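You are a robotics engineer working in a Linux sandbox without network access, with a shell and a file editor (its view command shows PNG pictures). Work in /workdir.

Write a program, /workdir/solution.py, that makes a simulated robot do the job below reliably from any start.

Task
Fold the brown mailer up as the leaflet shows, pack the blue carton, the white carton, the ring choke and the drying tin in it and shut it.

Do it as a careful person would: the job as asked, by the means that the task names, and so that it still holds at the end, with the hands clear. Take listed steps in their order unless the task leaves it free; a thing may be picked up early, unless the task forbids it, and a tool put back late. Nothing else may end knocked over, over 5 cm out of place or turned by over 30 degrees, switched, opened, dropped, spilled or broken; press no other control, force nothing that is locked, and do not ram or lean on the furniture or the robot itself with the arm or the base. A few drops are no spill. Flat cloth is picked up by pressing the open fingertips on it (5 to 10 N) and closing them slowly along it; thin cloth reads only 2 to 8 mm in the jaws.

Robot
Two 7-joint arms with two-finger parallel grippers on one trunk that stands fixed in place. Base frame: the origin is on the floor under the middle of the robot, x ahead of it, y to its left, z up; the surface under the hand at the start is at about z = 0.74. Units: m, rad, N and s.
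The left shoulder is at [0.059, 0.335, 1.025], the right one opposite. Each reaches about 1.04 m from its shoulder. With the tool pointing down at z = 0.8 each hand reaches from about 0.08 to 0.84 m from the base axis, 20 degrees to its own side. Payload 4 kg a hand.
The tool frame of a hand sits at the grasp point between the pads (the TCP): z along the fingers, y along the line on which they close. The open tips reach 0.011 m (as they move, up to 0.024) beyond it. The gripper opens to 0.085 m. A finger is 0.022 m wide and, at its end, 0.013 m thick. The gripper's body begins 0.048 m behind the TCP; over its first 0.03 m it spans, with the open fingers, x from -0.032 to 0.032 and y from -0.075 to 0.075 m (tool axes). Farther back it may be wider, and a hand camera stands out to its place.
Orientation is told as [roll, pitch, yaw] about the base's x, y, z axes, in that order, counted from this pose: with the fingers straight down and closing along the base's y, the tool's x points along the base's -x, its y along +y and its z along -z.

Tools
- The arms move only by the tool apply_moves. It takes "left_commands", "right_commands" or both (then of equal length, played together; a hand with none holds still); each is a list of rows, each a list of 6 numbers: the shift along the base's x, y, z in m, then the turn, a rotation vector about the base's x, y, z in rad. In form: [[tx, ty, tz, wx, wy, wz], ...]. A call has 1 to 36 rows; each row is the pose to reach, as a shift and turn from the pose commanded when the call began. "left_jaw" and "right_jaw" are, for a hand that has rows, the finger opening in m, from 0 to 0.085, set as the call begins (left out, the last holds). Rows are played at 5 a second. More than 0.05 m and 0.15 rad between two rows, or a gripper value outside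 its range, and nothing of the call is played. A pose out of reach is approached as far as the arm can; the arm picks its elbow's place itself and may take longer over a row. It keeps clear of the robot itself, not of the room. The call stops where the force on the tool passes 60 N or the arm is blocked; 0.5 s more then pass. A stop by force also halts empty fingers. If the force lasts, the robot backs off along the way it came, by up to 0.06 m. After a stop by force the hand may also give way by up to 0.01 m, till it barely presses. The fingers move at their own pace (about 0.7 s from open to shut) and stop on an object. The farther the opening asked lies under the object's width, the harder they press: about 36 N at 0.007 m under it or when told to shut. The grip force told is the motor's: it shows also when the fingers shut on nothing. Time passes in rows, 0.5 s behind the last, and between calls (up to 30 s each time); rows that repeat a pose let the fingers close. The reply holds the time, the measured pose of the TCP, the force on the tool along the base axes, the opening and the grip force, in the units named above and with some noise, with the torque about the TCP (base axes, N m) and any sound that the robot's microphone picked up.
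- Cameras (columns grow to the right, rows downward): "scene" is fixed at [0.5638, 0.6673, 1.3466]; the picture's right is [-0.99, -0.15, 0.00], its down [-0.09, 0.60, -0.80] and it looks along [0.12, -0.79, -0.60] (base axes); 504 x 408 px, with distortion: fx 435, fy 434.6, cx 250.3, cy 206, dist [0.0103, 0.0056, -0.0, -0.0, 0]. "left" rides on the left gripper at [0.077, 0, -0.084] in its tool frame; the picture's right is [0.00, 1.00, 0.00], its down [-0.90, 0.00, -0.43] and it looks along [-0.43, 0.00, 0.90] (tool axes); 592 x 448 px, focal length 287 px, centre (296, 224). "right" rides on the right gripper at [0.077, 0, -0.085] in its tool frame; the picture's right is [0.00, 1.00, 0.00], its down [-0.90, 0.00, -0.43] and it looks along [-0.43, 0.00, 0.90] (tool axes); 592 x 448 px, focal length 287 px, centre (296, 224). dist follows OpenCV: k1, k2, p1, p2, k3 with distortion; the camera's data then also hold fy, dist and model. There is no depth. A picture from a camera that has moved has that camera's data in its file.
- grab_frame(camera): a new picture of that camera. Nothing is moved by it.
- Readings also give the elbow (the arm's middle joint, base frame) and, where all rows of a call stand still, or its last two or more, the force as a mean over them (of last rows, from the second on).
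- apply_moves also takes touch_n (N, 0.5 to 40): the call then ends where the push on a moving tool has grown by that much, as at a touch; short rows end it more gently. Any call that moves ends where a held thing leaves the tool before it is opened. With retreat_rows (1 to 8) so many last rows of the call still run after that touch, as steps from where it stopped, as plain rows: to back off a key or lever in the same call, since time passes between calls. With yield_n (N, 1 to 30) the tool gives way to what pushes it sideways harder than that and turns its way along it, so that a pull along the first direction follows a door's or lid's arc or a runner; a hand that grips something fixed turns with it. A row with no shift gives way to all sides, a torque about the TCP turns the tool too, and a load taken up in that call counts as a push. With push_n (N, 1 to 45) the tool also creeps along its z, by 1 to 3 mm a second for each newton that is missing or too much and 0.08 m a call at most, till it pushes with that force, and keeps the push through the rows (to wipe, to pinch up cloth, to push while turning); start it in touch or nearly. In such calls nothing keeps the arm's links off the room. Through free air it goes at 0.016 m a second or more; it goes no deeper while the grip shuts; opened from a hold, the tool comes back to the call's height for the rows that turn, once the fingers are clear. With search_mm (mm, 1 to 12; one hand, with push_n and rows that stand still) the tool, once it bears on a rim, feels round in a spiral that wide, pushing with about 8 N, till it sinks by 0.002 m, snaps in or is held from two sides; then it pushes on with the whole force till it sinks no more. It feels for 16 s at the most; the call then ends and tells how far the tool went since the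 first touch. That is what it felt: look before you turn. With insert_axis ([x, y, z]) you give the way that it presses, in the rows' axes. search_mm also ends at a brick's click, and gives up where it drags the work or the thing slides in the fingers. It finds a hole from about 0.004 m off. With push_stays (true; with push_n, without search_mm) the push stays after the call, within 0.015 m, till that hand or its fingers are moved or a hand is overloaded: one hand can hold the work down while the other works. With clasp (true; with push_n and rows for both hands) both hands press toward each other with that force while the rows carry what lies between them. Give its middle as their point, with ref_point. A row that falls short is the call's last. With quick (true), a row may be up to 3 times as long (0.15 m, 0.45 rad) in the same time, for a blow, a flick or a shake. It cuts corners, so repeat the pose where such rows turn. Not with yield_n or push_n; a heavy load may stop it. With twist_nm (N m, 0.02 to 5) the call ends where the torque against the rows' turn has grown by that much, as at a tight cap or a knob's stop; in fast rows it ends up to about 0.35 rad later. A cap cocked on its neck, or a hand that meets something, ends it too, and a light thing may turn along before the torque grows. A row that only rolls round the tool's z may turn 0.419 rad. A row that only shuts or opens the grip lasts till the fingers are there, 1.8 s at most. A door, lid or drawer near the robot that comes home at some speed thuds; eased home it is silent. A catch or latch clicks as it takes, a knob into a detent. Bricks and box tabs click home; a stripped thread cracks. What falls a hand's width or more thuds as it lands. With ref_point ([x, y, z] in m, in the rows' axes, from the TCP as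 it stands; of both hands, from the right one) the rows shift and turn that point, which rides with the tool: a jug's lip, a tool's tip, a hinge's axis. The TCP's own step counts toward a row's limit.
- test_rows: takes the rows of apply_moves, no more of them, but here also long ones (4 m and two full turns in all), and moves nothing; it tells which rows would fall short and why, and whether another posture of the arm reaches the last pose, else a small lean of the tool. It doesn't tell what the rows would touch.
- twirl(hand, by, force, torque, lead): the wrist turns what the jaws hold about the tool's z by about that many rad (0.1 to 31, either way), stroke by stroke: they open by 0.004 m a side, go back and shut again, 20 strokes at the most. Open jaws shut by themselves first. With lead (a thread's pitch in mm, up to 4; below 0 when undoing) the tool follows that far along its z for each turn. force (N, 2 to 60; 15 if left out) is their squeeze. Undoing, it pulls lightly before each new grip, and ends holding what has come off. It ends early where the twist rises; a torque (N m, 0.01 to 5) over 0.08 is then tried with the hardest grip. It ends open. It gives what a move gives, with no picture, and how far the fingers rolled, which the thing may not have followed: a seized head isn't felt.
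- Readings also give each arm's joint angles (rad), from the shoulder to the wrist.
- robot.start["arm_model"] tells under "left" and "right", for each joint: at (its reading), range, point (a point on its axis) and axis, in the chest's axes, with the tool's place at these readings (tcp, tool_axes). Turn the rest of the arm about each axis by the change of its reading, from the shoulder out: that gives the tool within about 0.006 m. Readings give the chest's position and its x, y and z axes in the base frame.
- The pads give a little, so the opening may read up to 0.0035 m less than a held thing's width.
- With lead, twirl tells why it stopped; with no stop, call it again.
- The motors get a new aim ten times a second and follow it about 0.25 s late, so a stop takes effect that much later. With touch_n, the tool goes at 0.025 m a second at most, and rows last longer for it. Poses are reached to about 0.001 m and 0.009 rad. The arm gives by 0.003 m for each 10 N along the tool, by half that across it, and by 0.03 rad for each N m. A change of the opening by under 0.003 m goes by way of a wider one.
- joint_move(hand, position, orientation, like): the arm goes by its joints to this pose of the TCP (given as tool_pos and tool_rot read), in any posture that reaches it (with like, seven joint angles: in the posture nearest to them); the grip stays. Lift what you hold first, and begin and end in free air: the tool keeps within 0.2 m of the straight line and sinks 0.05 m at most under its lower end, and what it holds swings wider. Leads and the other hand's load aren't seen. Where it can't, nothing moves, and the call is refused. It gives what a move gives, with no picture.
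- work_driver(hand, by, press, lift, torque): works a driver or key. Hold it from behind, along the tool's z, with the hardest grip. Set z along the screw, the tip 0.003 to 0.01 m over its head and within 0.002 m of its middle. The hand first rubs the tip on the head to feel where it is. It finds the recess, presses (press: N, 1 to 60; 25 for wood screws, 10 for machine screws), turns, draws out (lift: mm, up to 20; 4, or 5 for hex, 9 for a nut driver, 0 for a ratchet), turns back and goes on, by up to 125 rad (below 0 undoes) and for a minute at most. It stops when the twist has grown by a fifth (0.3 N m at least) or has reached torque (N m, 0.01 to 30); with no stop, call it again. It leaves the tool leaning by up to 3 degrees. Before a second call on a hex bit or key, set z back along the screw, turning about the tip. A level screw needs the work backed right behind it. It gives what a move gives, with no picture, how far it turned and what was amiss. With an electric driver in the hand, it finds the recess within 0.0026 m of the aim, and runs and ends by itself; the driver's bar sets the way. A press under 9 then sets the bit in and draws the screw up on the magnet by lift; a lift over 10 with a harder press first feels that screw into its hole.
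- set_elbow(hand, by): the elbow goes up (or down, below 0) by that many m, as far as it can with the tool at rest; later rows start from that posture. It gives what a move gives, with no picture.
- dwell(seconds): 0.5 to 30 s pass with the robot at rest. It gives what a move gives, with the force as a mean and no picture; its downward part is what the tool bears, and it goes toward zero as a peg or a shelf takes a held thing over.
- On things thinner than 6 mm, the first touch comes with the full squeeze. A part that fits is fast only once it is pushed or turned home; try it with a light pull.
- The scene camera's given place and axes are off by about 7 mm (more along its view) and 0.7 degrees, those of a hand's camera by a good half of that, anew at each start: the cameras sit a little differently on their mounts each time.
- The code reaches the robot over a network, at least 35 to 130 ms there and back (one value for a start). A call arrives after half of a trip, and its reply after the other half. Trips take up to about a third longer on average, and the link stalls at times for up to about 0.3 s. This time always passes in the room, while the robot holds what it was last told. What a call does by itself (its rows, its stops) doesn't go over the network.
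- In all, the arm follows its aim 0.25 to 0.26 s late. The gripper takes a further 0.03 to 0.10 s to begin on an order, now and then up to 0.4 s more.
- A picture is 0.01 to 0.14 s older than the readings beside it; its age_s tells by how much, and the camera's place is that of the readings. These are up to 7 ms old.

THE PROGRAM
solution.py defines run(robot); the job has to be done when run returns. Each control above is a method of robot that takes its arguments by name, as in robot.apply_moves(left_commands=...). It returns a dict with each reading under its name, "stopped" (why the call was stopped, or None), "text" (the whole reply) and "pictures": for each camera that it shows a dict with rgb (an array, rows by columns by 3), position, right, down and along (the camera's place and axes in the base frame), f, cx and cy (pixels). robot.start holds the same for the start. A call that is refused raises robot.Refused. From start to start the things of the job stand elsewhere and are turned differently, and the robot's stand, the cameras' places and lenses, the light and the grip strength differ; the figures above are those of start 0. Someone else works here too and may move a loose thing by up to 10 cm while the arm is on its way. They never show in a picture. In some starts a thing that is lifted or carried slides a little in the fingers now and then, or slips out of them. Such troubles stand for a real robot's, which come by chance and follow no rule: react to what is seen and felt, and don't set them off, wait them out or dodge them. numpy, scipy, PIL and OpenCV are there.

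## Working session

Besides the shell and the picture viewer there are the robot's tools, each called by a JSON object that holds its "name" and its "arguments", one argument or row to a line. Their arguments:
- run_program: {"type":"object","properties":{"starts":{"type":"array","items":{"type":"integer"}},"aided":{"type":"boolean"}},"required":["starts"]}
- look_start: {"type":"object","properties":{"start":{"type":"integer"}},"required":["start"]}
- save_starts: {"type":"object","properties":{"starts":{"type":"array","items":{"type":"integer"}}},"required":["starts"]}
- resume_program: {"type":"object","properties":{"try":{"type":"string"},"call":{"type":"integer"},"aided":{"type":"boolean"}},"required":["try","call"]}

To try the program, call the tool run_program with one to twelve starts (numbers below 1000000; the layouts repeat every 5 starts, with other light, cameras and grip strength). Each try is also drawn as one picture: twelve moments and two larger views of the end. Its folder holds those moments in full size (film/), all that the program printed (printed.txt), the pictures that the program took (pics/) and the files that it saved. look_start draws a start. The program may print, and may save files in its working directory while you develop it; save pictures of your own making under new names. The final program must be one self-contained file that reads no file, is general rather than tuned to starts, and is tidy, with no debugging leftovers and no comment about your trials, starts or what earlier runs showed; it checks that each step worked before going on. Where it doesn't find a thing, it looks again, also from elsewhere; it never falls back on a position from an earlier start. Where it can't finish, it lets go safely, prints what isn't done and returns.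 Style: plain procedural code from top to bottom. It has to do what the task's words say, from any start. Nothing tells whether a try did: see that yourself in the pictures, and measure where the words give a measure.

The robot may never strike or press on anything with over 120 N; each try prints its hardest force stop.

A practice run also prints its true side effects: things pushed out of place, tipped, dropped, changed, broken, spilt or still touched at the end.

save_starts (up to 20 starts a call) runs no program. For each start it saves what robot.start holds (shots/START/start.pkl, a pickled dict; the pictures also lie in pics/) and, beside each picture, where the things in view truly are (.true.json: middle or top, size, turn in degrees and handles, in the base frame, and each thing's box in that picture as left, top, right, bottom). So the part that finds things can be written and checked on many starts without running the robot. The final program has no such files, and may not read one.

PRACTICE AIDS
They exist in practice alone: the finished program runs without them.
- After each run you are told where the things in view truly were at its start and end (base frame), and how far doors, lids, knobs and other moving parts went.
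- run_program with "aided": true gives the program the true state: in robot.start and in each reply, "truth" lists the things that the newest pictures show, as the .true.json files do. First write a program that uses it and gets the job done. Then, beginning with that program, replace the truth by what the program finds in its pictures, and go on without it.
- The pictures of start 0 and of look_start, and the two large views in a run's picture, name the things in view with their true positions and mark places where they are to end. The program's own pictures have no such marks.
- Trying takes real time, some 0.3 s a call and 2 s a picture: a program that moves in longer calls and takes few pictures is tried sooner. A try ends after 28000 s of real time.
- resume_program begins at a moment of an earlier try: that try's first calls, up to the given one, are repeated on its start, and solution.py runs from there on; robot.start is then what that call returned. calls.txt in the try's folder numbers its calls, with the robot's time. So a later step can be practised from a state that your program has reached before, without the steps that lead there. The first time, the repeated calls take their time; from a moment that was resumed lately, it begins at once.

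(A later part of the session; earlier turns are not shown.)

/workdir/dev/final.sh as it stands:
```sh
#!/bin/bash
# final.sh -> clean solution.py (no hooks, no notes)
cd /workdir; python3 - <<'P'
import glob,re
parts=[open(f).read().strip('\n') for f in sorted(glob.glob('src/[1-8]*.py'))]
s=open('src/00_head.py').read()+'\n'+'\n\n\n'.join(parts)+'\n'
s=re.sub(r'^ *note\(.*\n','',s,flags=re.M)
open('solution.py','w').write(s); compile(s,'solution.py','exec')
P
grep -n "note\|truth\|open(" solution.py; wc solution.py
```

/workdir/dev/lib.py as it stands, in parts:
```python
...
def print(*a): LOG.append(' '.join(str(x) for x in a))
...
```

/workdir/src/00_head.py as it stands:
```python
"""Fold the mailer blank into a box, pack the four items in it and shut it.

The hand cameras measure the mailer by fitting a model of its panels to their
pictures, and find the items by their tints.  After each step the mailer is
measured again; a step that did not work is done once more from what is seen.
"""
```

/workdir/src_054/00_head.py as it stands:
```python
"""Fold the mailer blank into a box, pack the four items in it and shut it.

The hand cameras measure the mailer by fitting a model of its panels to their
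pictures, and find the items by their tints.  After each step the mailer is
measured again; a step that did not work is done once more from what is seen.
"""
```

```bash
cd /workdir && cat src/50_fold.py src/70_shut.py | grep -v "^ *note("
```

```text
# ------------------------------------------------------- front and back wall

OVERHANG_U = -72        # where the table's edge lies under the blank while it is tipped


def slide_blank(blank, goal):
    """Press a fingertip of each hand on a side panel and slide the blank along the table."""
    def press(frame, z):
        return {side: [frame @ tips((0, side * 185, z), side, back=15, opening=30)] for side in HAND}

    move_both(press(blank, 25), jaws={1: 30, -1: 30})
    move_both(press(blank, 1), step=6)
    move_both(press(between(blank, goal, 1.15), 1), step=3, rest=1)
    move_both(press(goal, 25))


def align_blank():
    """Bring the blank square to the table's edge, with its front wall sticking out over it."""
    for _ in range(7):
        goal = work_frame()
        if abs(KNOWN['x'] - goal[0, 3]) < 4 and abs(KNOWN['y']) < 10 and abs(KNOWN['yaw']) < 1.5:
            return
        slide_blank(mailer_frame(), goal)
        KNOWN.update(x=goal[0, 3], y=0, yaw=0)
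        look_around({})
        clear_space()
    raise Trouble('the blank does not come to lie at the edge')


def fold_back_wall():
    """Tip the blank over the table's edge, take the lid between the left fingers and swing it over."""
    def hold(u, z):
        return blank @ tips((u, 0, z + 9), -1, back=55, opening=50)

    def lid(angle, v=80, hinge=BACK_HINGE, out=90):
        lag = turn('y', max(0, angle - 115) * 0.7, (187, 0, 1.5))
        return blank @ turn('y', -angle, hinge) @ lag @ tips((187, v, 1.5), 1, out=out, spin=180, opening=20)

    align_blank()
    blank, edge, wall = mailer_frame(), (KNOWN['edge'] - KNOWN['x'], 0, 0), KNOWN['back wall']
    beside = blank @ tips((100, 230, 200), 1, out=30, spin=90)
    if wall < 25:
        go(-1, hold(-60, 60), hold(-108, 20), jaw=50)
        go(1, beside, lid(35 + wall / 2, 175, edge, 80), lid(20 + wall / 2, 175, edge, 80), jaw=50)
        go(-1, *[blank @ turn('y', -a, edge) @ np.linalg.inv(blank) @ hold(-108, 3) for a in (0, 8, 16, 25)], step=6, rest=1)
        go(1, lid(20 + wall / 2, 120, edge, 80), lid(20 + wall / 2, 80, edge), step=20)
        set_jaw(1, 20)
        go(-1, hold(-108, 20), hold(-60, 50), hold(-10, 40), step=15)
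    else:       # folded before, so the lid is off the table already
        go(1, beside, lid(wall, 175), lid(wall, 80), jaw=50, step=25)
        set_jaw(1, 20)
        go(-1, hold(-60, 60), hold(-10, 40), jaw=50)
    go(-1, hold(-10, 20), hold(-10, -3), step=6, rest=3)
    go(1, *[lid(x) for x in np.linspace(max(50, wall), 143, 12)], step=14, rest=3)
    wait(15)
    go(1, *[lid(a) for a in (130, 115, 100, 85, 80)], step=15)
    go(1, lid(80, 190), jaw=50)
    go(-1, hold(-10, 20), hold(-40, 50), blank @ tips((-60, -150, 110), -1, out=20, spin=45))


def fold_front_wall():
    """Hold the bottom down and lift the overhanging front wall from below."""
    def hold(u, z):
        return blank @ tips((u, 12, z + 4), -1, out=20, spin=90)

    def push(angle):
        return blank @ against(wall_frame(-1, angle), 38, -18, side=1, back=np.interp(angle, (20, 90), (65, 55)))

    if abs(KNOWN['x'] - work_frame()[0, 3]) > 10:
        align_blank()
    blank = mailer_frame()
    start = shift(0, 0, -22) @ push(0)
    go(1, blank @ tips((-120, 120, 90), 1, back=15), blank @ tips((-145, 40, 40), 1, back=45), shift(-40, 0, 0) @ start, jaw=0)
    go(-1, shift(0, -40, 0) @ hold(-25, 90), hold(-25, 12), jaw=0)
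    go(-1, hold(-25, -7), step=4, rest=3)
    go(1, start, step=15)
    for a, b in ((0, 40), (40, 85)):
        go(1, *[push(x) for x in np.linspace(a, b, 6)], step=8, rest=3)
    go(1, push(60), push(38), step=15)
    go(-1, hold(-25, 8), hold(15, 8), hold(15, -7), step=8, rest=3)
    for a, b in ((45, 85), (85, 135)):
        go(1, *[push(x) for x in np.linspace(a, b, 6)], step=8, rest=3)
    wait(15)
    go(1, *[push(a) for a in (120, 100, 80, 60)], shift(-30, 0, 30) @ push(60), step=15)
    go(-1, shift(0, -40, 0) @ hold(15, 90))
    go(1, blank @ tips((-120, 120, 110), 1, back=15))


# ------------------------------------------------------- ears and side walls

# The angle at which a crease comes to rest, and the least that will do.
EAR = 88, 70


def wall_grip(side, wall, v, height=24, out=25, opening=0):
    """Tool pose that pinches the front wall, the fingertips height above its crease."""
    return turn('y', wall - 90, FRONT_HINGE) @ tips((-59, v, 1.5 + height), side, out=out, spin=90, opening=opening)


def pinch_front_wall(blank, side, wall):
    grip = blank @ wall_grip(side, wall, side * 20)
    go(side, blank @ tips((-50, side * 90, 130), side, out=20, spin=90), grip @ shift(0, 0, -60), jaw=30)
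    go(side, grip, step=15)
    pinch(side, 'front wall')
    go(side, shift(0, 0, -3) @ grip, step=3, rest=3)


def fold_ear(blank, end, side, wall):
    """Push one ear round with a fingertip, well past square because it springs back."""
    def push(angle):
        radius, height = np.interp(angle, (30, 100), (43, 31)), np.interp(angle, (30, 100), (17, 26))
        leaning = wall if end < 0 else np.interp(angle, (90, 130), (wall, min(wall, 64)))      # the push tilts the free wall
        return blank @ against(ear_frame(end, side, leaning, angle), radius, -height * side * end, side=side, out=50, back=15 * (end > 0), spin=180)

    start = shift(10 * end, 0, 0) @ push(0)
    go(side, shift(0, side * 70, 50) @ start, shift(0, side * 40, 0) @ start, jaw=0)
    go(side, start, step=20)
    for a, b in ((0, 90), (90, 162)):
        go(side, *[push(x) for x in np.linspace(a, b, 7)], step=10, rest=3)
    wait(3)
    go(side, *[push(x) for x in (145, 125, 105, 90, 75, 65)], shift(0, side * 50, 20) @ push(65), step=20)


def fold_ears(side):
    box = mailer_frame()
    pinch_front_wall(box, -side, KNOWN['front wall'])
    for end, name in ENDS.items():
        if KNOWN[f'{HAND[side]} {name} ear'] < EAR[1]:
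            fold_ear(box, end, side, KNOWN[f'{name} wall'])
    release_front_wall(-side)


def hold_front_wall_upright(box, side):
    pinch_front_wall(box, side, KNOWN['front wall'])
    go(side, box @ shift(0, 0, -4) @ wall_grip(side, 88, side * 20), step=5, rest=3)


def crease_side(side):
    """Rock the blank in the other hand, slip a finger under the side flap and bend it up."""
    def push(angle):
        return blank @ against(side_frame(side, angle), 98, 0, side=side, out=50, spin=90)

    blank = mailer_frame()
    hold_front_wall_upright(blank, -side)
    held = STATE['aim'][-side]
    under = blank @ tips((0, side * 205, 13), side, out=50, spin=90)
    go(side, shift(0, side * 45, 90) @ under, shift(0, side * 40, 0) @ under, jaw=0)
    go(-side, blank @ turn('x', side * 10, (0, -side * 98, 0)) @ np.linalg.inv(blank) @ shift(0, 0, 3) @ held, step=8, rest=3)
    go(side, under, step=15)
    go(-side, held, step=8, rest=3)
    go(side, *[push(a) for a in range(15, 106, 10)], step=15, rest=3)
    go(side, *[push(a) for a in (90, 70, 50, 35)], shift(0, side * 40, 10) @ push(35), step=25)
    release_front_wall(-side)


def ear_corner(wall):
    """How far from the middle and how high an ear's top corner is when its wall stands at this angle."""
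    return np.array([59 + 54 * cos(wall) - 30 * sin(wall), 1.5 + 54 * sin(wall) + 30 * cos(wall)])


def hold_walls_upright(box, side):
    """Press a finger on the corner of each ear and close: that draws the front and back walls in.

    The other hand's camera checks them; tell whether both stand square.
    """
    def lay(part, lift):
        """The hand's pose and opening when the walls have come this part of their way."""
        (back, high), (front, low) = (ear_corner(KNOWN[wall] + part * (87 - KNOWN[wall])) for wall in ('back wall', 'front wall'))
        tilt = turn('y', np.degrees((low - high) / (back + front)))
        pose = shift((back - front) / 2, 0, (high + low) / 2 + lift) @ tilt @ tips((0, side * 87, 10), side, out=86, spin=90, opening=back + front - inset)
        return box @ pose, back + front - inset

    inset = max(ear_corner(KNOWN['back wall'])[0] + ear_corner(KNOWN['front wall'])[0] - 85, 9)
    pose, opening = lay(0, 0)
    go(side, shift(0, side * 60, 60) @ pose, shift(0, 0, 8) @ pose, jaw=opening)
    go(side, shift(0, 0, -2) @ pose, step=3, rest=2)
    bear_down(side, 11, most=9)
    lift = (STATE['aim'][side] - pose)[2, 3]
    for part in 0.25, 0.5, 0.75, 1:
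        pose, opening = lay(part, lift)
        go(side, pose, step=3, jaw=opening, rest=2)
    spread = {'x': 2, 'y': 1, 'yaw': 0.5, 'front wall': 8, 'back wall': 8}
    seen = fit_mailer([take_view(-side)], {**KNOWN, 'front wall': 86, 'back wall': 86}, spread, (8, 8, 4, 4, 4, 2, 2, 2))
    return all(84.5 < seen[wall] < 92 for wall in ('front wall', 'back wall'))


def roll_side(box, side, again):
    """Raise the outer wall, roll the inner wall over it with one finger and pinch the two together."""
    def straddle(v, z, out, opening=45):
        """The tip of the inner finger's pad is at v, z."""
        middle = 0, side * (v + opening / 2 * cos(out)), z - opening / 2 * sin(out)
        return box @ tips(middle, side, out=out, back=20, spin=180, opening=opening)

    if again:       # the inner wall already points inward
        way = (175, 110, 50), (150, 78, 48), (134, 75, 48), (118, 75, 48), (100, 80, 45), (85, 82, 40), (70, 78, 30), (61, 70, 20)
    else:
        way = (225, 82, 50), (187, 55, 50), (167, 75, 50), (144, 88, 50), (118, 96, 48), (92, 97, 45), (74, 92, 38), (63, 79, 25)
    way = [straddle(*point) for point in (*way, (59, 63, 15), (58, 50, 8), (58, 34, 0), (60, 13, 0))]
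    go(side, *way[:2], jaw=45)
    go(side, *way[2:6], step=12)
    go(side, *way[6:], step=8, rest=2)
    # A firm squeeze brings the tabs over their slots; a light one lets the pad drag them down.
    for v, z, opening in (71, 13, 32), (79, 13, 23), (85, 14, 16), (91, 15, 8):
        go(side, straddle(v, z, 0, opening), step=3, jaw=opening, rest=3)
    set_jaw(side, 1)
    set_jaw(side, 8)
    go(side, straddle(91, 7, 0, 8), step=2, rest=4)
    go(side, straddle(91, 13, 0, 8), jaw=24, rest=3)
    go(side, straddle(60, 13, 0), step=15, jaw=45, rest=1)
    go(side, *[straddle(*point) for point in ((58, 50, 8), (59, 79, 15), (70, 110, 25))], step=15)


def press_side(box, side):
    """Press on the rolled wall to drive its tabs home; tell whether it stands firm."""
    def press(z):
        return box @ tips((0, side * 93, z), side, back=20, spin=180)

    go(side, press(125))
    set_jaw(side, 0)
    go(side, press(70), step=15)
    go(side, press(47), step=2.5, rest=5)
    firm = reading(side, 'force')[2] > 12 and bear_down(side, 35, most=8)
    go(side, press(125))
    return firm


def lock_side(side):
    """Roll a side wall over its ears till the tabs click, while the other hand keeps the front and back walls upright."""
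    box, hand = mailer_frame(), HAND[side]
    first = KNOWN[f'{HAND[-side]} outer wall'] < 80
    if not first:
        hold_front_wall_upright(box, -side)
    elif not hold_walls_upright(box, -side):
        rise(-side, 12)
        raise Trouble('the front and back walls do not stand square')
    clicks = STATE['clicks']
    for _ in range(3):
        roll_side(box, side, side in STATE['rolled'])
        STATE['rolled'].add(side)
        if not press_side(box, side) or STATE['clicks'] > clicks:
            break
    go(side, box @ tips((0, side * 240, 175), side, back=20, spin=180))
    if first:
        rise(-side, 12)
        withdraw(-side, 70)
    else:
        release_front_wall(-side)
    move({-side: [watch_pose(-side)]})
    take_posture(side, watch_pose(side), WATCH_POSTURE)


def release_front_wall(side):
    set_jaw(side, 30)
    withdraw(side, 80)
# ---------------------------------------------------------------- shutting

def lid_grip(side, along, v):
    """Tool pose that pinches the upright lid from above, the fingertips along mm from its crease."""
    return tips((lid_frame(0) @ (along, v, 0, 1))[:3], side, out=12, spin=90)


def fold_wing(side):
    """One hand holds the top of the lid while a finger of the other pushes the wing round."""
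    def push(angle):
        return box @ against(wing_frame(side, angle, lid_frame(0)), 35, -70 * side, side=side, out=65, spin=180)

    box = mailer_frame()
    grip = box @ lid_grip(-side, LID - 7, side * 40)
    go(side, box @ tips((20, side * 250, 150), side, out=40, spin=140), jaw=0)
    go(-side, box @ tips((-10, -side * 120, 260), -side, out=12, spin=90), grip @ shift(0, 0, -80), jaw=50)
    go(-side, grip, step=20)
    pinch(-side, 'lid')
    go(-side, shift(0, 0, -2.5) @ grip, step=3, rest=2)
    start = shift(12, 0, 0) @ push(0)
    go(side, shift(0, side * 55, 10) @ start, start, step=25)
    for a, b in ((0, 90), (90, 157)):
        go(side, *[push(x) for x in np.linspace(a, b, 7)], step=10, rest=3)
    wait(3)
    go(side, *[push(x) for x in (135, 115, 95, 75, 60)], shift(0, side * 60, 10) @ push(60), step=20)
    set_jaw(-side, 30)
    withdraw(-side, 80)
    go(-side, box @ tips((-10, -side * 150, 260), -side, out=12, spin=90))


def crease_tuck(box, side):
    """Pinch the tuck, keep the lid upright with it and bend it over."""
    def grip(lid, tuck):
        crease = (lid_frame(0) @ (LID, 0, 0, 1))[:3]
        swing = lid_frame(lid) @ np.linalg.inv(lid_frame(0)) @ turn('y', -tuck, crease)
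        return box @ swing @ lid_grip(side, LID + 11, 0)

    lid, tuck = KNOWN['lid'], KNOWN['tuck']
    go(side, box @ tips((-10, side * 150, 270), side, out=12, spin=90), grip(lid, tuck) @ shift(0, 0, -65), jaw=50)
    go(side, grip(lid, tuck), step=15)
    pinch(side, 'tuck')
    go(side, *[grip(a, tuck) for a in np.arange(lid, 0, -10)], *[grip(0, a) for a in np.linspace(tuck, 105, 12)], step=15, rest=2)
    go(side, *[grip(0, a) for a in (90, 72, 55)], step=15)
    set_jaw(side, 30)
    withdraw(side, 65)


def close_lid(box, side):
    """Push the lid half shut with one finger, turn the tuck in with the other and press the lid home."""
    def on_lid(lid, depth, lean, opening=48):
        """The far fingertip on the lid, depth mm behind the tuck's crease; lean is against the lid."""
        middle = lid_frame(lid) @ (LID - depth + opening / 2 * sin(lean), 10 * side, opening / 2 * cos(lean) - 1.5, 1)
        return box @ tips(middle[:3], side, back=lid - 1 - lean, spin=90, opening=opening)

    def cradle(lid, tuck, radius=39, opening=48):
        """The same, with the near fingertip on the tuck."""
        lean = np.degrees(np.arccos((radius * sin(tuck) - 1.5 * cos(tuck) + 1.5) / opening))
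        return on_lid(lid, opening * sin(lean) - radius * cos(tuck) - 1.5 * sin(tuck), lean)

    def lead(path, step=6, jaw=None):
        go(side, *path, step=step, jaw=jaw, rest=2)
        if np.linalg.norm(reading(side, 'force')) > 9:
            raise Trouble('the lid does not follow the fingers')

    go(side, shift(-15, 0, 0) @ on_lid(0, -65, 0, 75), on_lid(-4, -50, 0, 75), jaw=75)
    go(side, on_lid(-4, 15, 0, 75), step=15)
    lead([on_lid(a, 15, 1.2 * a, 75) for a in range(0, 51, 10)], step=12)
    lead([cradle(50, 50)], jaw=48)
    lead([cradle(50, a) for a in (60, 70, 80)])
    lead([cradle(50, a) for a in (90, 100, 110, 117)])
    lead([cradle(a, 117) for a in (55, 60, 64, 68)])
    lead([on_lid(70, 44, 50), on_lid(75, 42, 65), on_lid(80, 40, 79)])
    go(side, *[on_lid(a, 40, a - 1) for a in (85, 90, 95)], step=5, rest=2)
    wait(5)
    resists = reading(side, 'force')[2] > 10.5
    rise(side, 60)
    if resists:
        raise Trouble('something keeps the lid from going home')


def shut_lid():
    box = mailer_frame()
    hold_box(box, 1, 28)
    if KNOWN['tuck'] < 45 and KNOWN['lid'] + KNOWN['tuck'] < 90:
        crease_tuck(box, -1)
    close_lid(box, -1)
    release_box(1)
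```

```bash
cd /workdir && bash dev/final.sh && cp solution.py clean_056.py && rm -rf src_056 && cp -r src src_056 && python3 -m pyflakes solution.py 2>&1 | head; python3 - <<'P'
import ast,re
s=open('/workdir/solution.py').read(); t=ast.parse(s)
names=[n.name for n in t.body if isinstance(n,ast.FunctionDef)]+[x.id for n in t.body if isinstance(n,ast.Assign) for x in n.targets if isinstance(x,ast.Name)]
print([n for n in names if len(re.findall(r'\b'+n+r'\b',s))<2], max(map(len,s.split('\n'))))
P
```

```text
1328:    """Measure the mailer, and note any loose item that shows somewhere new."""
 1398  8700 64588 solution.py
python3.13: No module named pyflakes
['run'] 155
```

{"name": "run_program", "arguments": {
  "starts": [11060,12061,13062,14063,15064,16065,17066,18067,19068,20069,21070,22071],
  "aided": false
}}

```text
start 11060: the program ran to its end; ended at 823 s after 380 calls; force stops 0; side effects: none; picture: runs/056_start11060/film.png
truly, at the start (base frame, m): brown mailer middle [0.61, -0.042, 0.741], turned -94.0 degrees; blue carton middle [0.639, -0.344, 0.751], turned -59.0 degrees; brown mailer inside top [0.614, -0.042, 0.743], turned -94.0 degrees; white carton middle [0.701, 0.284, 0.751], turned -94.0 degrees; ring choke middle [0.54, 0.217, 0.75], turned -106.0 degrees; drying tin middle [0.724, -0.274, 0.75], turned -81.0 degrees; brown mailer left front ear middle [0.532, 0.085, 0.741], turned to -0.0 degrees (shut 90.0, open 0.0); brown mailer left inner wall middle [0.624, 0.149, 0.741], turned to 0.0 degrees (shut 90.0, open 0.0); brown mailer left wall top middle [0.621, 0.118, 0.741], turned to 0.0 degrees (shut 90.0, open 0.0); brown mailer left outer wall middle [0.619, 0.085, 0.741], turned to -0.0 degrees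 (shut 90.0, open 0.0); brown mailer right front ear middle [0.514, -0.156, 0.741], turned to -0.0 degrees (shut 90.0, open 0.0); brown mailer right inner wall middle [0.596, -0.233, 0.741], turned to 0.0 degrees (shut 90.0, open 0.0); brown mailer right wall top middle [0.598, -0.201, 0.741], turned to 0.0 degrees (shut 90.0, open 0.0); brown mailer front wall middle [0.522, -0.035, 0.741], turned to 0.0 degrees (shut 90.0, open 0.0); brown mailer right outer wall middle [0.6, -0.169, 0.741], turned to -0.0 degrees (shut 90.0, open 0.0); brown mailer left back ear middle [0.705, 0.073, 0.741], turned to 0.0 degrees (shut 90.0, open 0.0)
truly, at the end (base frame, m): brown mailer left wall top middle [0.562, 0.095, 0.799], turned to 93.2 degrees (shut 90.0, open 0.0); brown mailer right wall top middle [0.556, -0.095, 0.799], turned to 92.4 degrees (shut 90.0, open 0.0); brown mailer left outer wall middle [0.562, 0.099, 0.771], turned to 89.5 degrees (shut 90.0, open 0.0); brown mailer right outer wall middle [0.556, -0.098, 0.771], turned to 89.5 degrees (shut 90.0, open 0.0); brown mailer left lid wing middle [0.562, 0.088, 0.776], turned to 89.0 degrees (shut 90.0, open 0.0); brown mailer right lid wing middle [0.556, -0.087, 0.776], turned to 88.9 degrees (shut 90.0, open 0.0); brown mailer right inner wall middle [0.556, -0.091, 0.771], turned to 86.9 degrees (shut 90.0, open 0.0); brown mailer lid middle [0.559, 0.0, 0.797], turned to 91.0 degrees (shut 90.0, open 0.0); brown mailer back wall middle [0.617, -0.002, 0.771], turned to 91.3 degrees (shut 90.0, open 0.0); brown mailer tuck flap middle [0.502, 0.002, 0.769], turned to 88.6 degrees (shut 90.0, open 0.0); brown mailer front wall middle [0.499, 0.002, 0.77], turned to 87.3 degrees (shut 90.0, open 0.0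)
truly, parts that move: brown mailer left front ear turns from 90 (shut) to 0 (open) degrees: -0 at the start, -0 to 160.3 on the way, 89.7 at the end; brown mailer left inner wall turns from 90 (shut) to 0 (open) degrees: 0 at the start, 0 to 108.8 on the way, 86.1 at the end; brown mailer left wall top turns from 90 (shut) to 0 (open) degrees: 0 at the start, -0.1 to 99.2 on the way, 93.2 at the end; brown mailer left outer wall turns from 90 (shut) to 0 (open) degrees: -0 at the start, -0 to 90.4 on the way, 89.5 at the end; brown mailer right front ear turns from 90 (shut) to 0 (open) degrees: -0 at the start, -0 to 161.3 on the way, 89.5 at the end; brown mailer right inner wall turns from 90 (shut) to 0 (open) degrees: 0 at the start, -0.1 to 109.4 on the way, 86.9 at the end; brown mailer right wall top turns from 90 (shut) to 0 (open) degrees: 0 at the start, 0 to 98.8 on the way, 92.4 at the end; brown mailer front wall turns from 90 (shut) to 0 (open) degrees: 0 at the start, -3.7 to 122.5 on the way, 87.3 at the end
Trying to fold up the back wall: the fingers missed the ring choke.
The mailer is folded, packed and shut.

start 12061: the program ran to its end; ended at 827 s after 370 calls; force stops 0; side effects: none; picture: runs/056_start12061/film.png
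truly, at the start (base frame, m): brown mailer middle [0.608, -0.044, 0.741], turned -81.0 degrees; blue carton middle [0.581, -0.362, 0.751], turned -110.0 degrees; brown mailer inside top [0.612, -0.043, 0.743], turned -81.0 degrees; white carton middle [0.77, 0.188, 0.751], turned -76.0 degrees; ring choke middle [0.559, 0.285, 0.75], turned -83.0 degrees; drying tin middle [0.793, -0.295, 0.75], turned -68.0 degrees; brown mailer right front ear middle [0.542, -0.178, 0.741], turned to -0.0 degrees (shut 90.0, open 0.0); brown mailer right wall top middle [0.634, -0.202, 0.741], turned to 0.0 degrees (shut 90.0, open 0.0); brown mailer right inner wall middle [0.639, -0.233, 0.741], turned to 0.0 degrees (shut 90.0, open 0.0); brown mailer right outer wall middle [0.629, -0.17, 0.741], turned to -0.0 degrees (shut 90.0, open 0.0); brown mailer front wall middle [0.521, -0.058, 0.741], turned to 0.0 degrees (shut 90.0, open 0.0); brown mailer left front ear middle [0.502, 0.061, 0.741], turned to -0.0 degrees (shut 90.0, open 0.0); brown mailer left inner wall middle [0.576, 0.145, 0.741], turned to 0.0 degrees (shut 90.0, open 0.0); brown mailer left wall top middle [0.582, 0.114, 0.741], turned to 0.0 degrees (shut 90.0, open 0.0); brown mailer left outer wall middle [0.587, 0.082, 0.741], turned to -0.0 degrees (shut 90.0, open 0.0); brown mailer right back ear middle [0.713, -0.149, 0.741], turned to 0.0 degrees (shut 90.0, open 0.0)
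truly, at the end (base frame, m): brown mailer right wall top middle [0.552, -0.097, 0.799], turned to 92.4 degrees (shut 90.0, open 0.0); brown mailer left wall top middle [0.552, 0.094, 0.799], turned to 92.7 degrees (shut 90.0, open 0.0); brown mailer right outer wall middle [0.552, -0.1, 0.771], turned to 89.5 degrees (shut 90.0, open 0.0); brown mailer left outer wall middle [0.552, 0.097, 0.771], turned to 89.5 degrees (shut 90.0, open 0.0); brown mailer right lid wing middle [0.552, -0.088, 0.776], turned to 90.6 degrees (shut 90.0, open 0.0); brown mailer right inner wall middle [0.552, -0.093, 0.771], turned to 86.9 degrees (shut 90.0, open 0.0); brown mailer left lid wing middle [0.552, 0.085, 0.776], turned to 89.7 degrees (shut 90.0, open 0.0); brown mailer lid middle [0.552, -0.002, 0.797], turned to 91.0 degrees (shut 90.0, open 0.0); brown mailer back wall middle [0.61, -0.002, 0.771], turned to 91.3 degrees (shut 90.0, open 0.0); brown mailer tuck flap middle [0.496, -0.002, 0.769], turned to 88.5 degrees (shut 90.0, open 0.0); brown mailer front wall middle [0.492, -0.002, 0.77], turned to 87.5 degrees (shut 90.0, open 0.0)
truly, parts that move: brown mailer right front ear turns from 90 (shut) to 0 (open) degrees: -0 at the start, -0 to 157.2 on the way, 89.5 at the end; brown mailer right wall top turns from 90 (shut) to 0 (open) degrees: 0 at the start, -0.1 to 99.1 on the way, 92.4 at the end; brown mailer right inner wall turns from 90 (shut) to 0 (open) degrees: 0 at the start, 0 to 109.6 on the way, 86.9 at the end; brown mailer right outer wall turns from 90 (shut) to 0 (open) degrees: -0 at the start, -0 to 90.5 on the way, 89.5 at the end; brown mailer front wall turns from 90 (shut) to 0 (open) degrees: 0 at the start, -3.7 to 121.6 on the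 way, 87.5 at the end; brown mailer left front ear turns from 90 (shut) to 0 (open) degrees: -0 at the start, -0 to 159 on the way, 89.6 at the end; brown mailer left inner wall turns from 90 (shut) to 0 (open) degrees: 0 at the start, 0 to 107.8 on the way, 86.6 at the end; brown mailer left wall top turns from 90 (shut) to 0 (open) degrees: 0 at the start, -0.2 to 98.8 on the way, 92.7 at the end
The mailer is folded, packed and shut.

start 13062: the program ran to its end; ended at 847 s after 375 calls; force stops 0; side effects: none; picture: runs/056_start13062/film.png
truly, at the start (base frame, m): brown mailer middle [0.602, 0.003, 0.741], turned -96.0 degrees; blue carton middle [0.609, -0.319, 0.751], turned -85.0 degrees; brown mailer inside top [0.606, 0.002, 0.743], turned -96.0 degrees; white carton middle [0.649, 0.289, 0.751], turned -58.0 degrees; ring choke middle [0.727, 0.217, 0.75], turned -57.0 degrees; drying tin middle [0.731, -0.298, 0.75], turned -84.0 degrees; brown mailer right inner wall middle [0.581, -0.188, 0.741], turned to 0.0 degrees (shut 90.0, open 0.0); brown mailer left front ear middle [0.529, 0.133, 0.741], turned to -0.0 degrees (shut 90.0, open 0.0); brown mailer right front ear middle [0.503, -0.108, 0.741], turned to -0.0 degrees (shut 90.0, open 0.0); brown mailer right wall top middle [0.585, -0.156, 0.741], turned to 0.0 degrees (shut 90.0, open 0.0); brown mailer right outer wall middle [0.588, -0.124, 0.741], turned to -0.0 degrees (shut 90.0, open 0.0); brown mailer left inner wall middle [0.623, 0.193, 0.741], turned to 0.0 degrees (shut 90.0, open 0.0); brown mailer left wall top middle [0.62, 0.162, 0.741], turned to 0.0 degrees (shut 90.0, open 0.0); brown mailer left outer wall middle [0.616, 0.13, 0.741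], turned to -0.0 degrees (shut 90.0, open 0.0); brown mailer right back ear middle [0.675, -0.127, 0.741], turned to 0.0 degrees (shut 90.0, open 0.0); brown mailer front wall middle [0.515, 0.012, 0.741], turned to 0.0 degrees (shut 90.0, open 0.0)
truly, at the end (base frame, m): brown mailer right wall top middle [0.549, -0.095, 0.799], turned to 93.9 degrees (shut 90.0, open 0.0); brown mailer left wall top middle [0.558, 0.095, 0.799], turned to 93.2 degrees (shut 90.0, open 0.0); brown mailer right outer wall middle [0.549, -0.099, 0.771], turned to 89.5 degrees (shut 90.0, open 0.0); brown mailer left outer wall middle [0.558, 0.098, 0.771], turned to 89.5 degrees (shut 90.0, open 0.0); brown mailer right lid wing middle [0.549, -0.087, 0.776], turned to 89.5 degrees (shut 90.0, open 0.0); brown mailer right inner wall middle [0.549, -0.092, 0.771], turned to 85.4 degrees (shut 90.0, open 0.0); brown mailer left lid wing middle [0.557, 0.087, 0.776], turned to 89.6 degrees (shut 90.0, open 0.0); brown mailer left inner wall middle [0.557, 0.091, 0.771], turned to 86.1 degrees (shut 90.0, open 0.0); brown mailer lid middle [0.554, 0.0, 0.797], turned to 91.0 degrees (shut 90.0, open 0.0); brown mailer back wall middle [0.612, -0.003, 0.771], turned to 91.3 degrees (shut 90.0, open 0.0); brown mailer tuck flap middle [0.497, 0.002, 0.769], turned to 88.5 degrees (shut 90.0, open 0.0); brown mailer front wall middle [0.493, 0.002, 0.77], turned to 87.1 degrees (shut 90.0, open 0.0)
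truly, parts that move: brown mailer right inner wall turns from 90 (shut) to 0 (open) degrees: 0 at the start, 0 to 109.4 on the way, 85.4 at the end; brown mailer left front ear turns from 90 (shut) to 0 (open) degrees: -0 at the start, -0 to 159.7 on the way, 89.7 at the end; brown mailer right front ear turns from 90 (shut) to 0 (open) degrees: -0 at the start, -0 to 155.6 on the way, 89.5 at the end; brown mailer right wall top turns from 90 (shut) to 0 (open) degrees: 0 at the start, -0.1 to 99.1 on the way, 93.9 at the end; brown mailer right outer wall turns from 90 (shut) to 0 (open) degrees: -0 at the start, -0 to 90.5 on the way, 89.5 at the end; brown mailer left inner wall turns from 90 (shut) to 0 (open) degrees: 0 at the start, 0 to 108.2 on the way, 86.1 at the end; brown mailer left wall top turns from 90 (shut) to 0 (open) degrees: 0 at the start, -0.1 to 97.9 on the way, 93.2 at the end; brown mailer left outer wall turns from 90 (shut) to 0 (open) degrees: -0 at the start, -0 to 90.4 on the way, 89.5 at the end
Trying to pack the ring choke: the ring choke slipped out of the fingers.
The mailer is folded, packed and shut.

start 14063: the program ran to its end; ended at 912 s after 399 calls; force stops 0; side effects: none; picture: runs/056_start14063/film.png
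truly, at the start (base frame, m): brown mailer middle [0.608, 0.032, 0.741], turned -82.0 degrees; blue carton middle [0.524, -0.219, 0.751], turned -78.0 degrees; brown mailer inside top [0.612, 0.033, 0.743], turned -82.0 degrees; white carton middle [0.835, 0.248, 0.751], turned -58.0 degrees; ring choke middle [0.612, 0.37, 0.75], turned -106.0 degrees; drying tin middle [0.772, -0.231, 0.75], turned -69.0 degrees; brown mailer right front ear middle [0.538, -0.099, 0.741], turned to -0.0 degrees (shut 90.0, open 0.0); brown mailer right wall top middle [0.629, -0.126, 0.741], turned to 0.0 degrees (shut 90.0, open 0.0); brown mailer right inner wall middle [0.634, -0.158, 0.741], turned to 0.0 degrees (shut 90.0, open 0.0); brown mailer right outer wall middle [0.625, -0.094, 0.741], turned to -0.0 degrees (shut 90.0, open 0.0); brown mailer left inner wall middle [0.582, 0.222, 0.741], turned to 0.0 degrees (shut 90.0, open 0.0); brown mailer left front ear middle [0.505, 0.14, 0.741], turned to -0.0 degrees (shut 90.0, open 0.0); brown mailer left wall top middle [0.586, 0.191, 0.741], turned to 0.0 degrees (shut 90.0, open 0.0); brown mailer left outer wall middle [0.59, 0.159, 0.741], turned to -0.0 degrees (shut 90.0, open 0.0); brown mailer front wall middle [0.521, 0.02, 0.741], turned to 0.0 degrees (shut 90.0, open 0.0); brown mailer right back ear middle [0.71, -0.076, 0.741], turned to 0.0 degrees (shut 90.0, open 0.0)
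truly, at the end (base frame, m): brown mailer right wall top middle [0.565, -0.091, 0.799], turned to 92.7 degrees (shut 90.0, open 0.0); brown mailer left wall top middle [0.567, 0.1, 0.799], turned to 93.2 degrees (shut 90.0, open 0.0); brown mailer right outer wall middle [0.565, -0.094, 0.771], turned to 89.5 degrees (shut 90.0, open 0.0); brown mailer left outer wall middle [0.567, 0.103, 0.771], turned to 89.5 degrees (shut 90.0, open 0.0); brown mailer right lid wing middle [0.565, -0.083, 0.776], turned to 88.9 degrees (shut 90.0, open 0.0); brown mailer left lid wing middle [0.566, 0.091, 0.776], turned to 91.0 degrees (shut 90.0, open 0.0); brown mailer left inner wall middle [0.567, 0.096, 0.771], turned to 86.1 degrees (shut 90.0, open 0.0); brown mailer lid middle [0.566, 0.005, 0.797], turned to 91.0 degrees (shut 90.0, open 0.0); brown mailer back wall middle [0.624, 0.004, 0.771], turned to 91.3 degrees (shut 90.0, open 0.0); brown mailer tuck flap middle [0.509, 0.005, 0.769], turned to 88.6 degrees (shut 90.0, open 0.0); brown mailer front wall middle [0.506, 0.005, 0.77], turned to 87.6 degrees (shut 90.0, open 0.0)
truly, parts that move: brown mailer right front ear turns from 90 (shut) to 0 (open) degrees: -0 at the start, -0 to 157.3 on the way, 89.5 at the end; brown mailer right wall top turns from 90 (shut) to 0 (open) degrees: 0 at the start, -0.1 to 99.1 on the way, 92.7 at the end; brown mailer right inner wall turns from 90 (shut) to 0 (open) degrees: 0 at the start, 0 to 108.8 on the way, 86.6 at the end; brown mailer right outer wall turns from 90 (shut) to 0 (open) degrees: -0 at the start, -0 to 90.5 on the way, 89.5 at the end; brown mailer left inner wall turns from 90 (shut) to 0 (open) degrees: 0 at the start, 0 to 108.7 on the way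, 86.1 at the end; brown mailer left front ear turns from 90 (shut) to 0 (open) degrees: -0 at the start, -0 to 158 on the way, 89.5 at the end; brown mailer left wall top turns from 90 (shut) to 0 (open) degrees: 0 at the start, 0 to 99.1 on the way, 93.2 at the end; brown mailer left outer wall turns from 90 (shut) to 0 (open) degrees: -0 at the start, -0 to 90.4 on the way, 89.5 at the end
Trying to pack the white carton: the fingers missed the white carton.
Trying to pack the ring choke: the ring choke slipped out of the fingers.
The mailer is folded, packed and shut.

start 15064: the program ran to its end; ended at 802 s after 351 calls; force stops 0; side effects: none; picture: runs/056_start15064/film.png
truly, at the start (base frame, m): brown mailer middle [0.623, -0.051, 0.741], turned -75.0 degrees; blue carton middle [0.657, -0.328, 0.751], turned -86.0 degrees; brown mailer inside top [0.627, -0.05, 0.743], turned -75.0 degrees; white carton middle [0.665, 0.294, 0.751], turned -85.0 degrees; ring choke middle [0.595, 0.332, 0.75], turned -82.0 degrees; drying tin middle [0.754, -0.322, 0.75], turned -123.0 degrees; brown mailer right front ear middle [0.572, -0.191, 0.741], turned to -0.0 degrees (shut 90.0, open 0.0); brown mailer front wall middle [0.538, -0.074, 0.741], turned to 0.0 degrees (shut 90.0, open 0.0); brown mailer left inner wall middle [0.572, 0.134, 0.741], turned to 0.0 degrees (shut 90.0, open 0.0); brown mailer right outer wall middle [0.657, -0.174, 0.741], turned to -0.0 degrees (shut 90.0, open 0.0); brown mailer left wall top middle [0.58, 0.103, 0.741], turned to 0.0 degrees (shut 90.0, open 0.0); brown mailer right wall top middle [0.666, -0.205, 0.741], turned to 0.0 degrees (shut 90.0, open 0.0); brown mailer right inner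 wall middle [0.674, -0.235, 0.741], turned to 0.0 degrees (shut 90.0, open 0.0); brown mailer left outer wall middle [0.589, 0.072, 0.741], turned to -0.0 degrees (shut 90.0, open 0.0); brown mailer left front ear middle [0.507, 0.043, 0.741], turned to -0.0 degrees (shut 90.0, open 0.0); brown mailer left back ear middle [0.674, 0.089, 0.741], turned to 0.0 degrees (shut 90.0, open 0.0)
truly, at the end (base frame, m): brown mailer left wall top middle [0.564, 0.095, 0.799], turned to 93.0 degrees (shut 90.0, open 0.0); brown mailer right wall top middle [0.555, -0.095, 0.799], turned to 92.2 degrees (shut 90.0, open 0.0); brown mailer left outer wall middle [0.564, 0.098, 0.771], turned to 89.5 degrees (shut 90.0, open 0.0); brown mailer right outer wall middle [0.555, -0.098, 0.771], turned to 89.5 degrees (shut 90.0, open 0.0); brown mailer left lid wing middle [0.563, 0.087, 0.776], turned to 89.5 degrees (shut 90.0, open 0.0); brown mailer right lid wing middle [0.555, -0.087, 0.776], turned to 88.9 degrees (shut 90.0, open 0.0); brown mailer right inner wall middle [0.555, -0.091, 0.771], turned to 87.1 degrees (shut 90.0, open 0.0); brown mailer lid middle [0.56, 0.0, 0.797], turned to 91.0 degrees (shut 90.0, open 0.0); brown mailer back wall middle [0.618, -0.003, 0.771], turned to 91.3 degrees (shut 90.0, open 0.0); brown mailer tuck flap middle [0.503, 0.003, 0.769], turned to 88.5 degrees (shut 90.0, open 0.0); brown mailer front wall middle [0.499, 0.003, 0.77], turned to 87.7 degrees (shut 90.0, open 0.0)
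truly, parts that move: brown mailer right front ear turns from 90 (shut) to 0 (open) degrees: -0 at the start, -0 to 152.7 on the way, 89.5 at the end; brown mailer front wall turns from 90 (shut) to 0 (open) degrees: 0 at the start, -4.4 to 122.2 on the way, 87.7 at the end; brown mailer left inner wall turns from 90 (shut) to 0 (open) degrees: 0 at the start, 0 to 105.6 on the way, 86.3 at the end; brown mailer right outer wall turns from 90 (shut) to 0 (open) degrees: -0 at the start, -0.1 to 90.5 on the way, 89.5 at the end; brown mailer left wall top turns from 90 (shut) to 0 (open) degrees: 0 at the start, -0.2 to 98.7 on the way, 93 at the end; brown mailer right wall top turns from 90 (shut) to 0 (open) degrees: 0 at the start, 0 to 99 on the way, 92.2 at the end; brown mailer right inner wall turns from 90 (shut) to 0 (open) degrees: 0 at the start, -0.1 to 109.7 on the way, 87.1 at the end; brown mailer left outer wall turns from 90 (shut) to 0 (open) degrees: -0 at the start, -0.1 to 90.4 on the way, 89.5 at the end
The mailer is folded, packed and shut.

start 16065: the program ran to its end; ended at 806 s after 353 calls; force stops 0; side effects: none; picture: runs/056_start16065/film.png
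truly, at the start (base frame, m): brown mailer middle [0.61, -0.042, 0.741], turned -94.0 degrees; blue carton middle [0.639, -0.344, 0.751], turned -59.0 degrees; brown mailer inside top [0.614, -0.042, 0.743], turned -94.0 degrees; white carton middle [0.701, 0.284, 0.751], turned -94.0 degrees; ring choke middle [0.54, 0.217, 0.75], turned -106.0 degrees; drying tin middle [0.724, -0.274, 0.75], turned -81.0 degrees; brown mailer right front ear middle [0.514, -0.156, 0.741], turned to -0.0 degrees (shut 90.0, open 0.0); brown mailer right inner wall middle [0.596, -0.233, 0.741], turned to 0.0 degrees (shut 90.0, open 0.0); brown mailer right wall top middle [0.598, -0.201, 0.741], turned to 0.0 degrees (shut 90.0, open 0.0); brown mailer left front ear middle [0.532, 0.085, 0.741], turned to -0.0 degrees (shut 90.0, open 0.0); brown mailer right outer wall middle [0.6, -0.169, 0.741], turned to -0.0 degrees (shut 90.0, open 0.0); brown mailer left inner wall middle [0.624, 0.149, 0.741], turned to 0.0 degrees (shut 90.0, open 0.0); brown mailer left wall top middle [0.621, 0.118, 0.741], turned to 0.0 degrees (shut 90.0, open 0.0); brown mailer left outer wall middle [0.619, 0.085, 0.741], turned to -0.0 degrees (shut 90.0, open 0.0); brown mailer front wall middle [0.522, -0.035, 0.741], turned to 0.0 degrees (shut 90.0, open 0.0); brown mailer right back ear middle [0.687, -0.169, 0.741], turned to 0.0 degrees (shut 90.0, open 0.0)
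truly, at the end (base frame, m): brown mailer left wall top middle [0.557, 0.088, 0.799], turned to 92.7 degrees (shut 90.0, open 0.0); brown mailer right wall top middle [0.553, -0.102, 0.799], turned to 93.7 degrees (shut 90.0, open 0.0); brown mailer left outer wall middle [0.557, 0.091, 0.771], turned to 89.5 degrees (shut 90.0, open 0.0); brown mailer right outer wall middle [0.553, -0.106, 0.771], turned to 89.5 degrees (shut 90.0, open 0.0); brown mailer left lid wing middle [0.557, 0.08, 0.776], turned to 89.4 degrees (shut 90.0, open 0.0); brown mailer left inner wall middle [0.557, 0.084, 0.771], turned to 86.6 degrees (shut 90.0, open 0.0); brown mailer right lid wing middle [0.553, -0.094, 0.776], turned to 89.3 degrees (shut 90.0, open 0.0); brown mailer right inner wall middle [0.553, -0.099, 0.771], turned to 85.6 degrees (shut 90.0, open 0.0); brown mailer lid middle [0.556, -0.007, 0.797], turned to 91.0 degrees (shut 90.0, open 0.0); brown mailer back wall middle [0.614, -0.008, 0.771], turned to 91.3 degrees (shut 90.0, open 0.0); brown mailer tuck flap middle [0.499, -0.006, 0.769], turned to 88.6 degrees (shut 90.0, open 0.0); brown mailer front wall middle [0.495, -0.006, 0.77], turned to 87.6 degrees (shut 90.0, open 0.0)
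truly, parts that move: brown mailer right front ear turns from 90 (shut) to 0 (open) degrees: -0 at the start, -0 to 158.8 on the way, 89.5 at the end; brown mailer right inner wall turns from 90 (shut) to 0 (open) degrees: 0 at the start, -0.1 to 109.5 on the way, 85.6 at the end; brown mailer right wall top turns from 90 (shut) to 0 (open) degrees: 0 at the start, 0 to 99.1 on the way, 93.7 at the end; brown mailer left front ear turns from 90 (shut) to 0 (open) degrees: -0 at the start, -0 to 160.7 on the way, 89.5 at the end; brown mailer right outer wall turns from 90 (shut) to 0 (open) degrees: -0 at the start, -0.1 to 90.5 on the way, 89.5 at the end; brown mailer left inner wall turns from 90 (shut) to 0 (open) degrees: 0 at the start, 0 to 108.1 on the way, 86.6 at the end; brown mailer left wall top turns from 90 (shut) to 0 (open) degrees: 0 at the start, -0.1 to 98.9 on the way, 92.7 at the end; brown mailer left outer wall turns from 90 (shut) to 0 (open) degrees: -0 at the start, -0.1 to 90.5 on the way, 89.5 at the end
The mailer is folded, packed and shut.

start 17066: the program ran to its end; ended at 987 s after 435 calls; force stops 0; side effects: none; picture: runs/056_start17066/film.png
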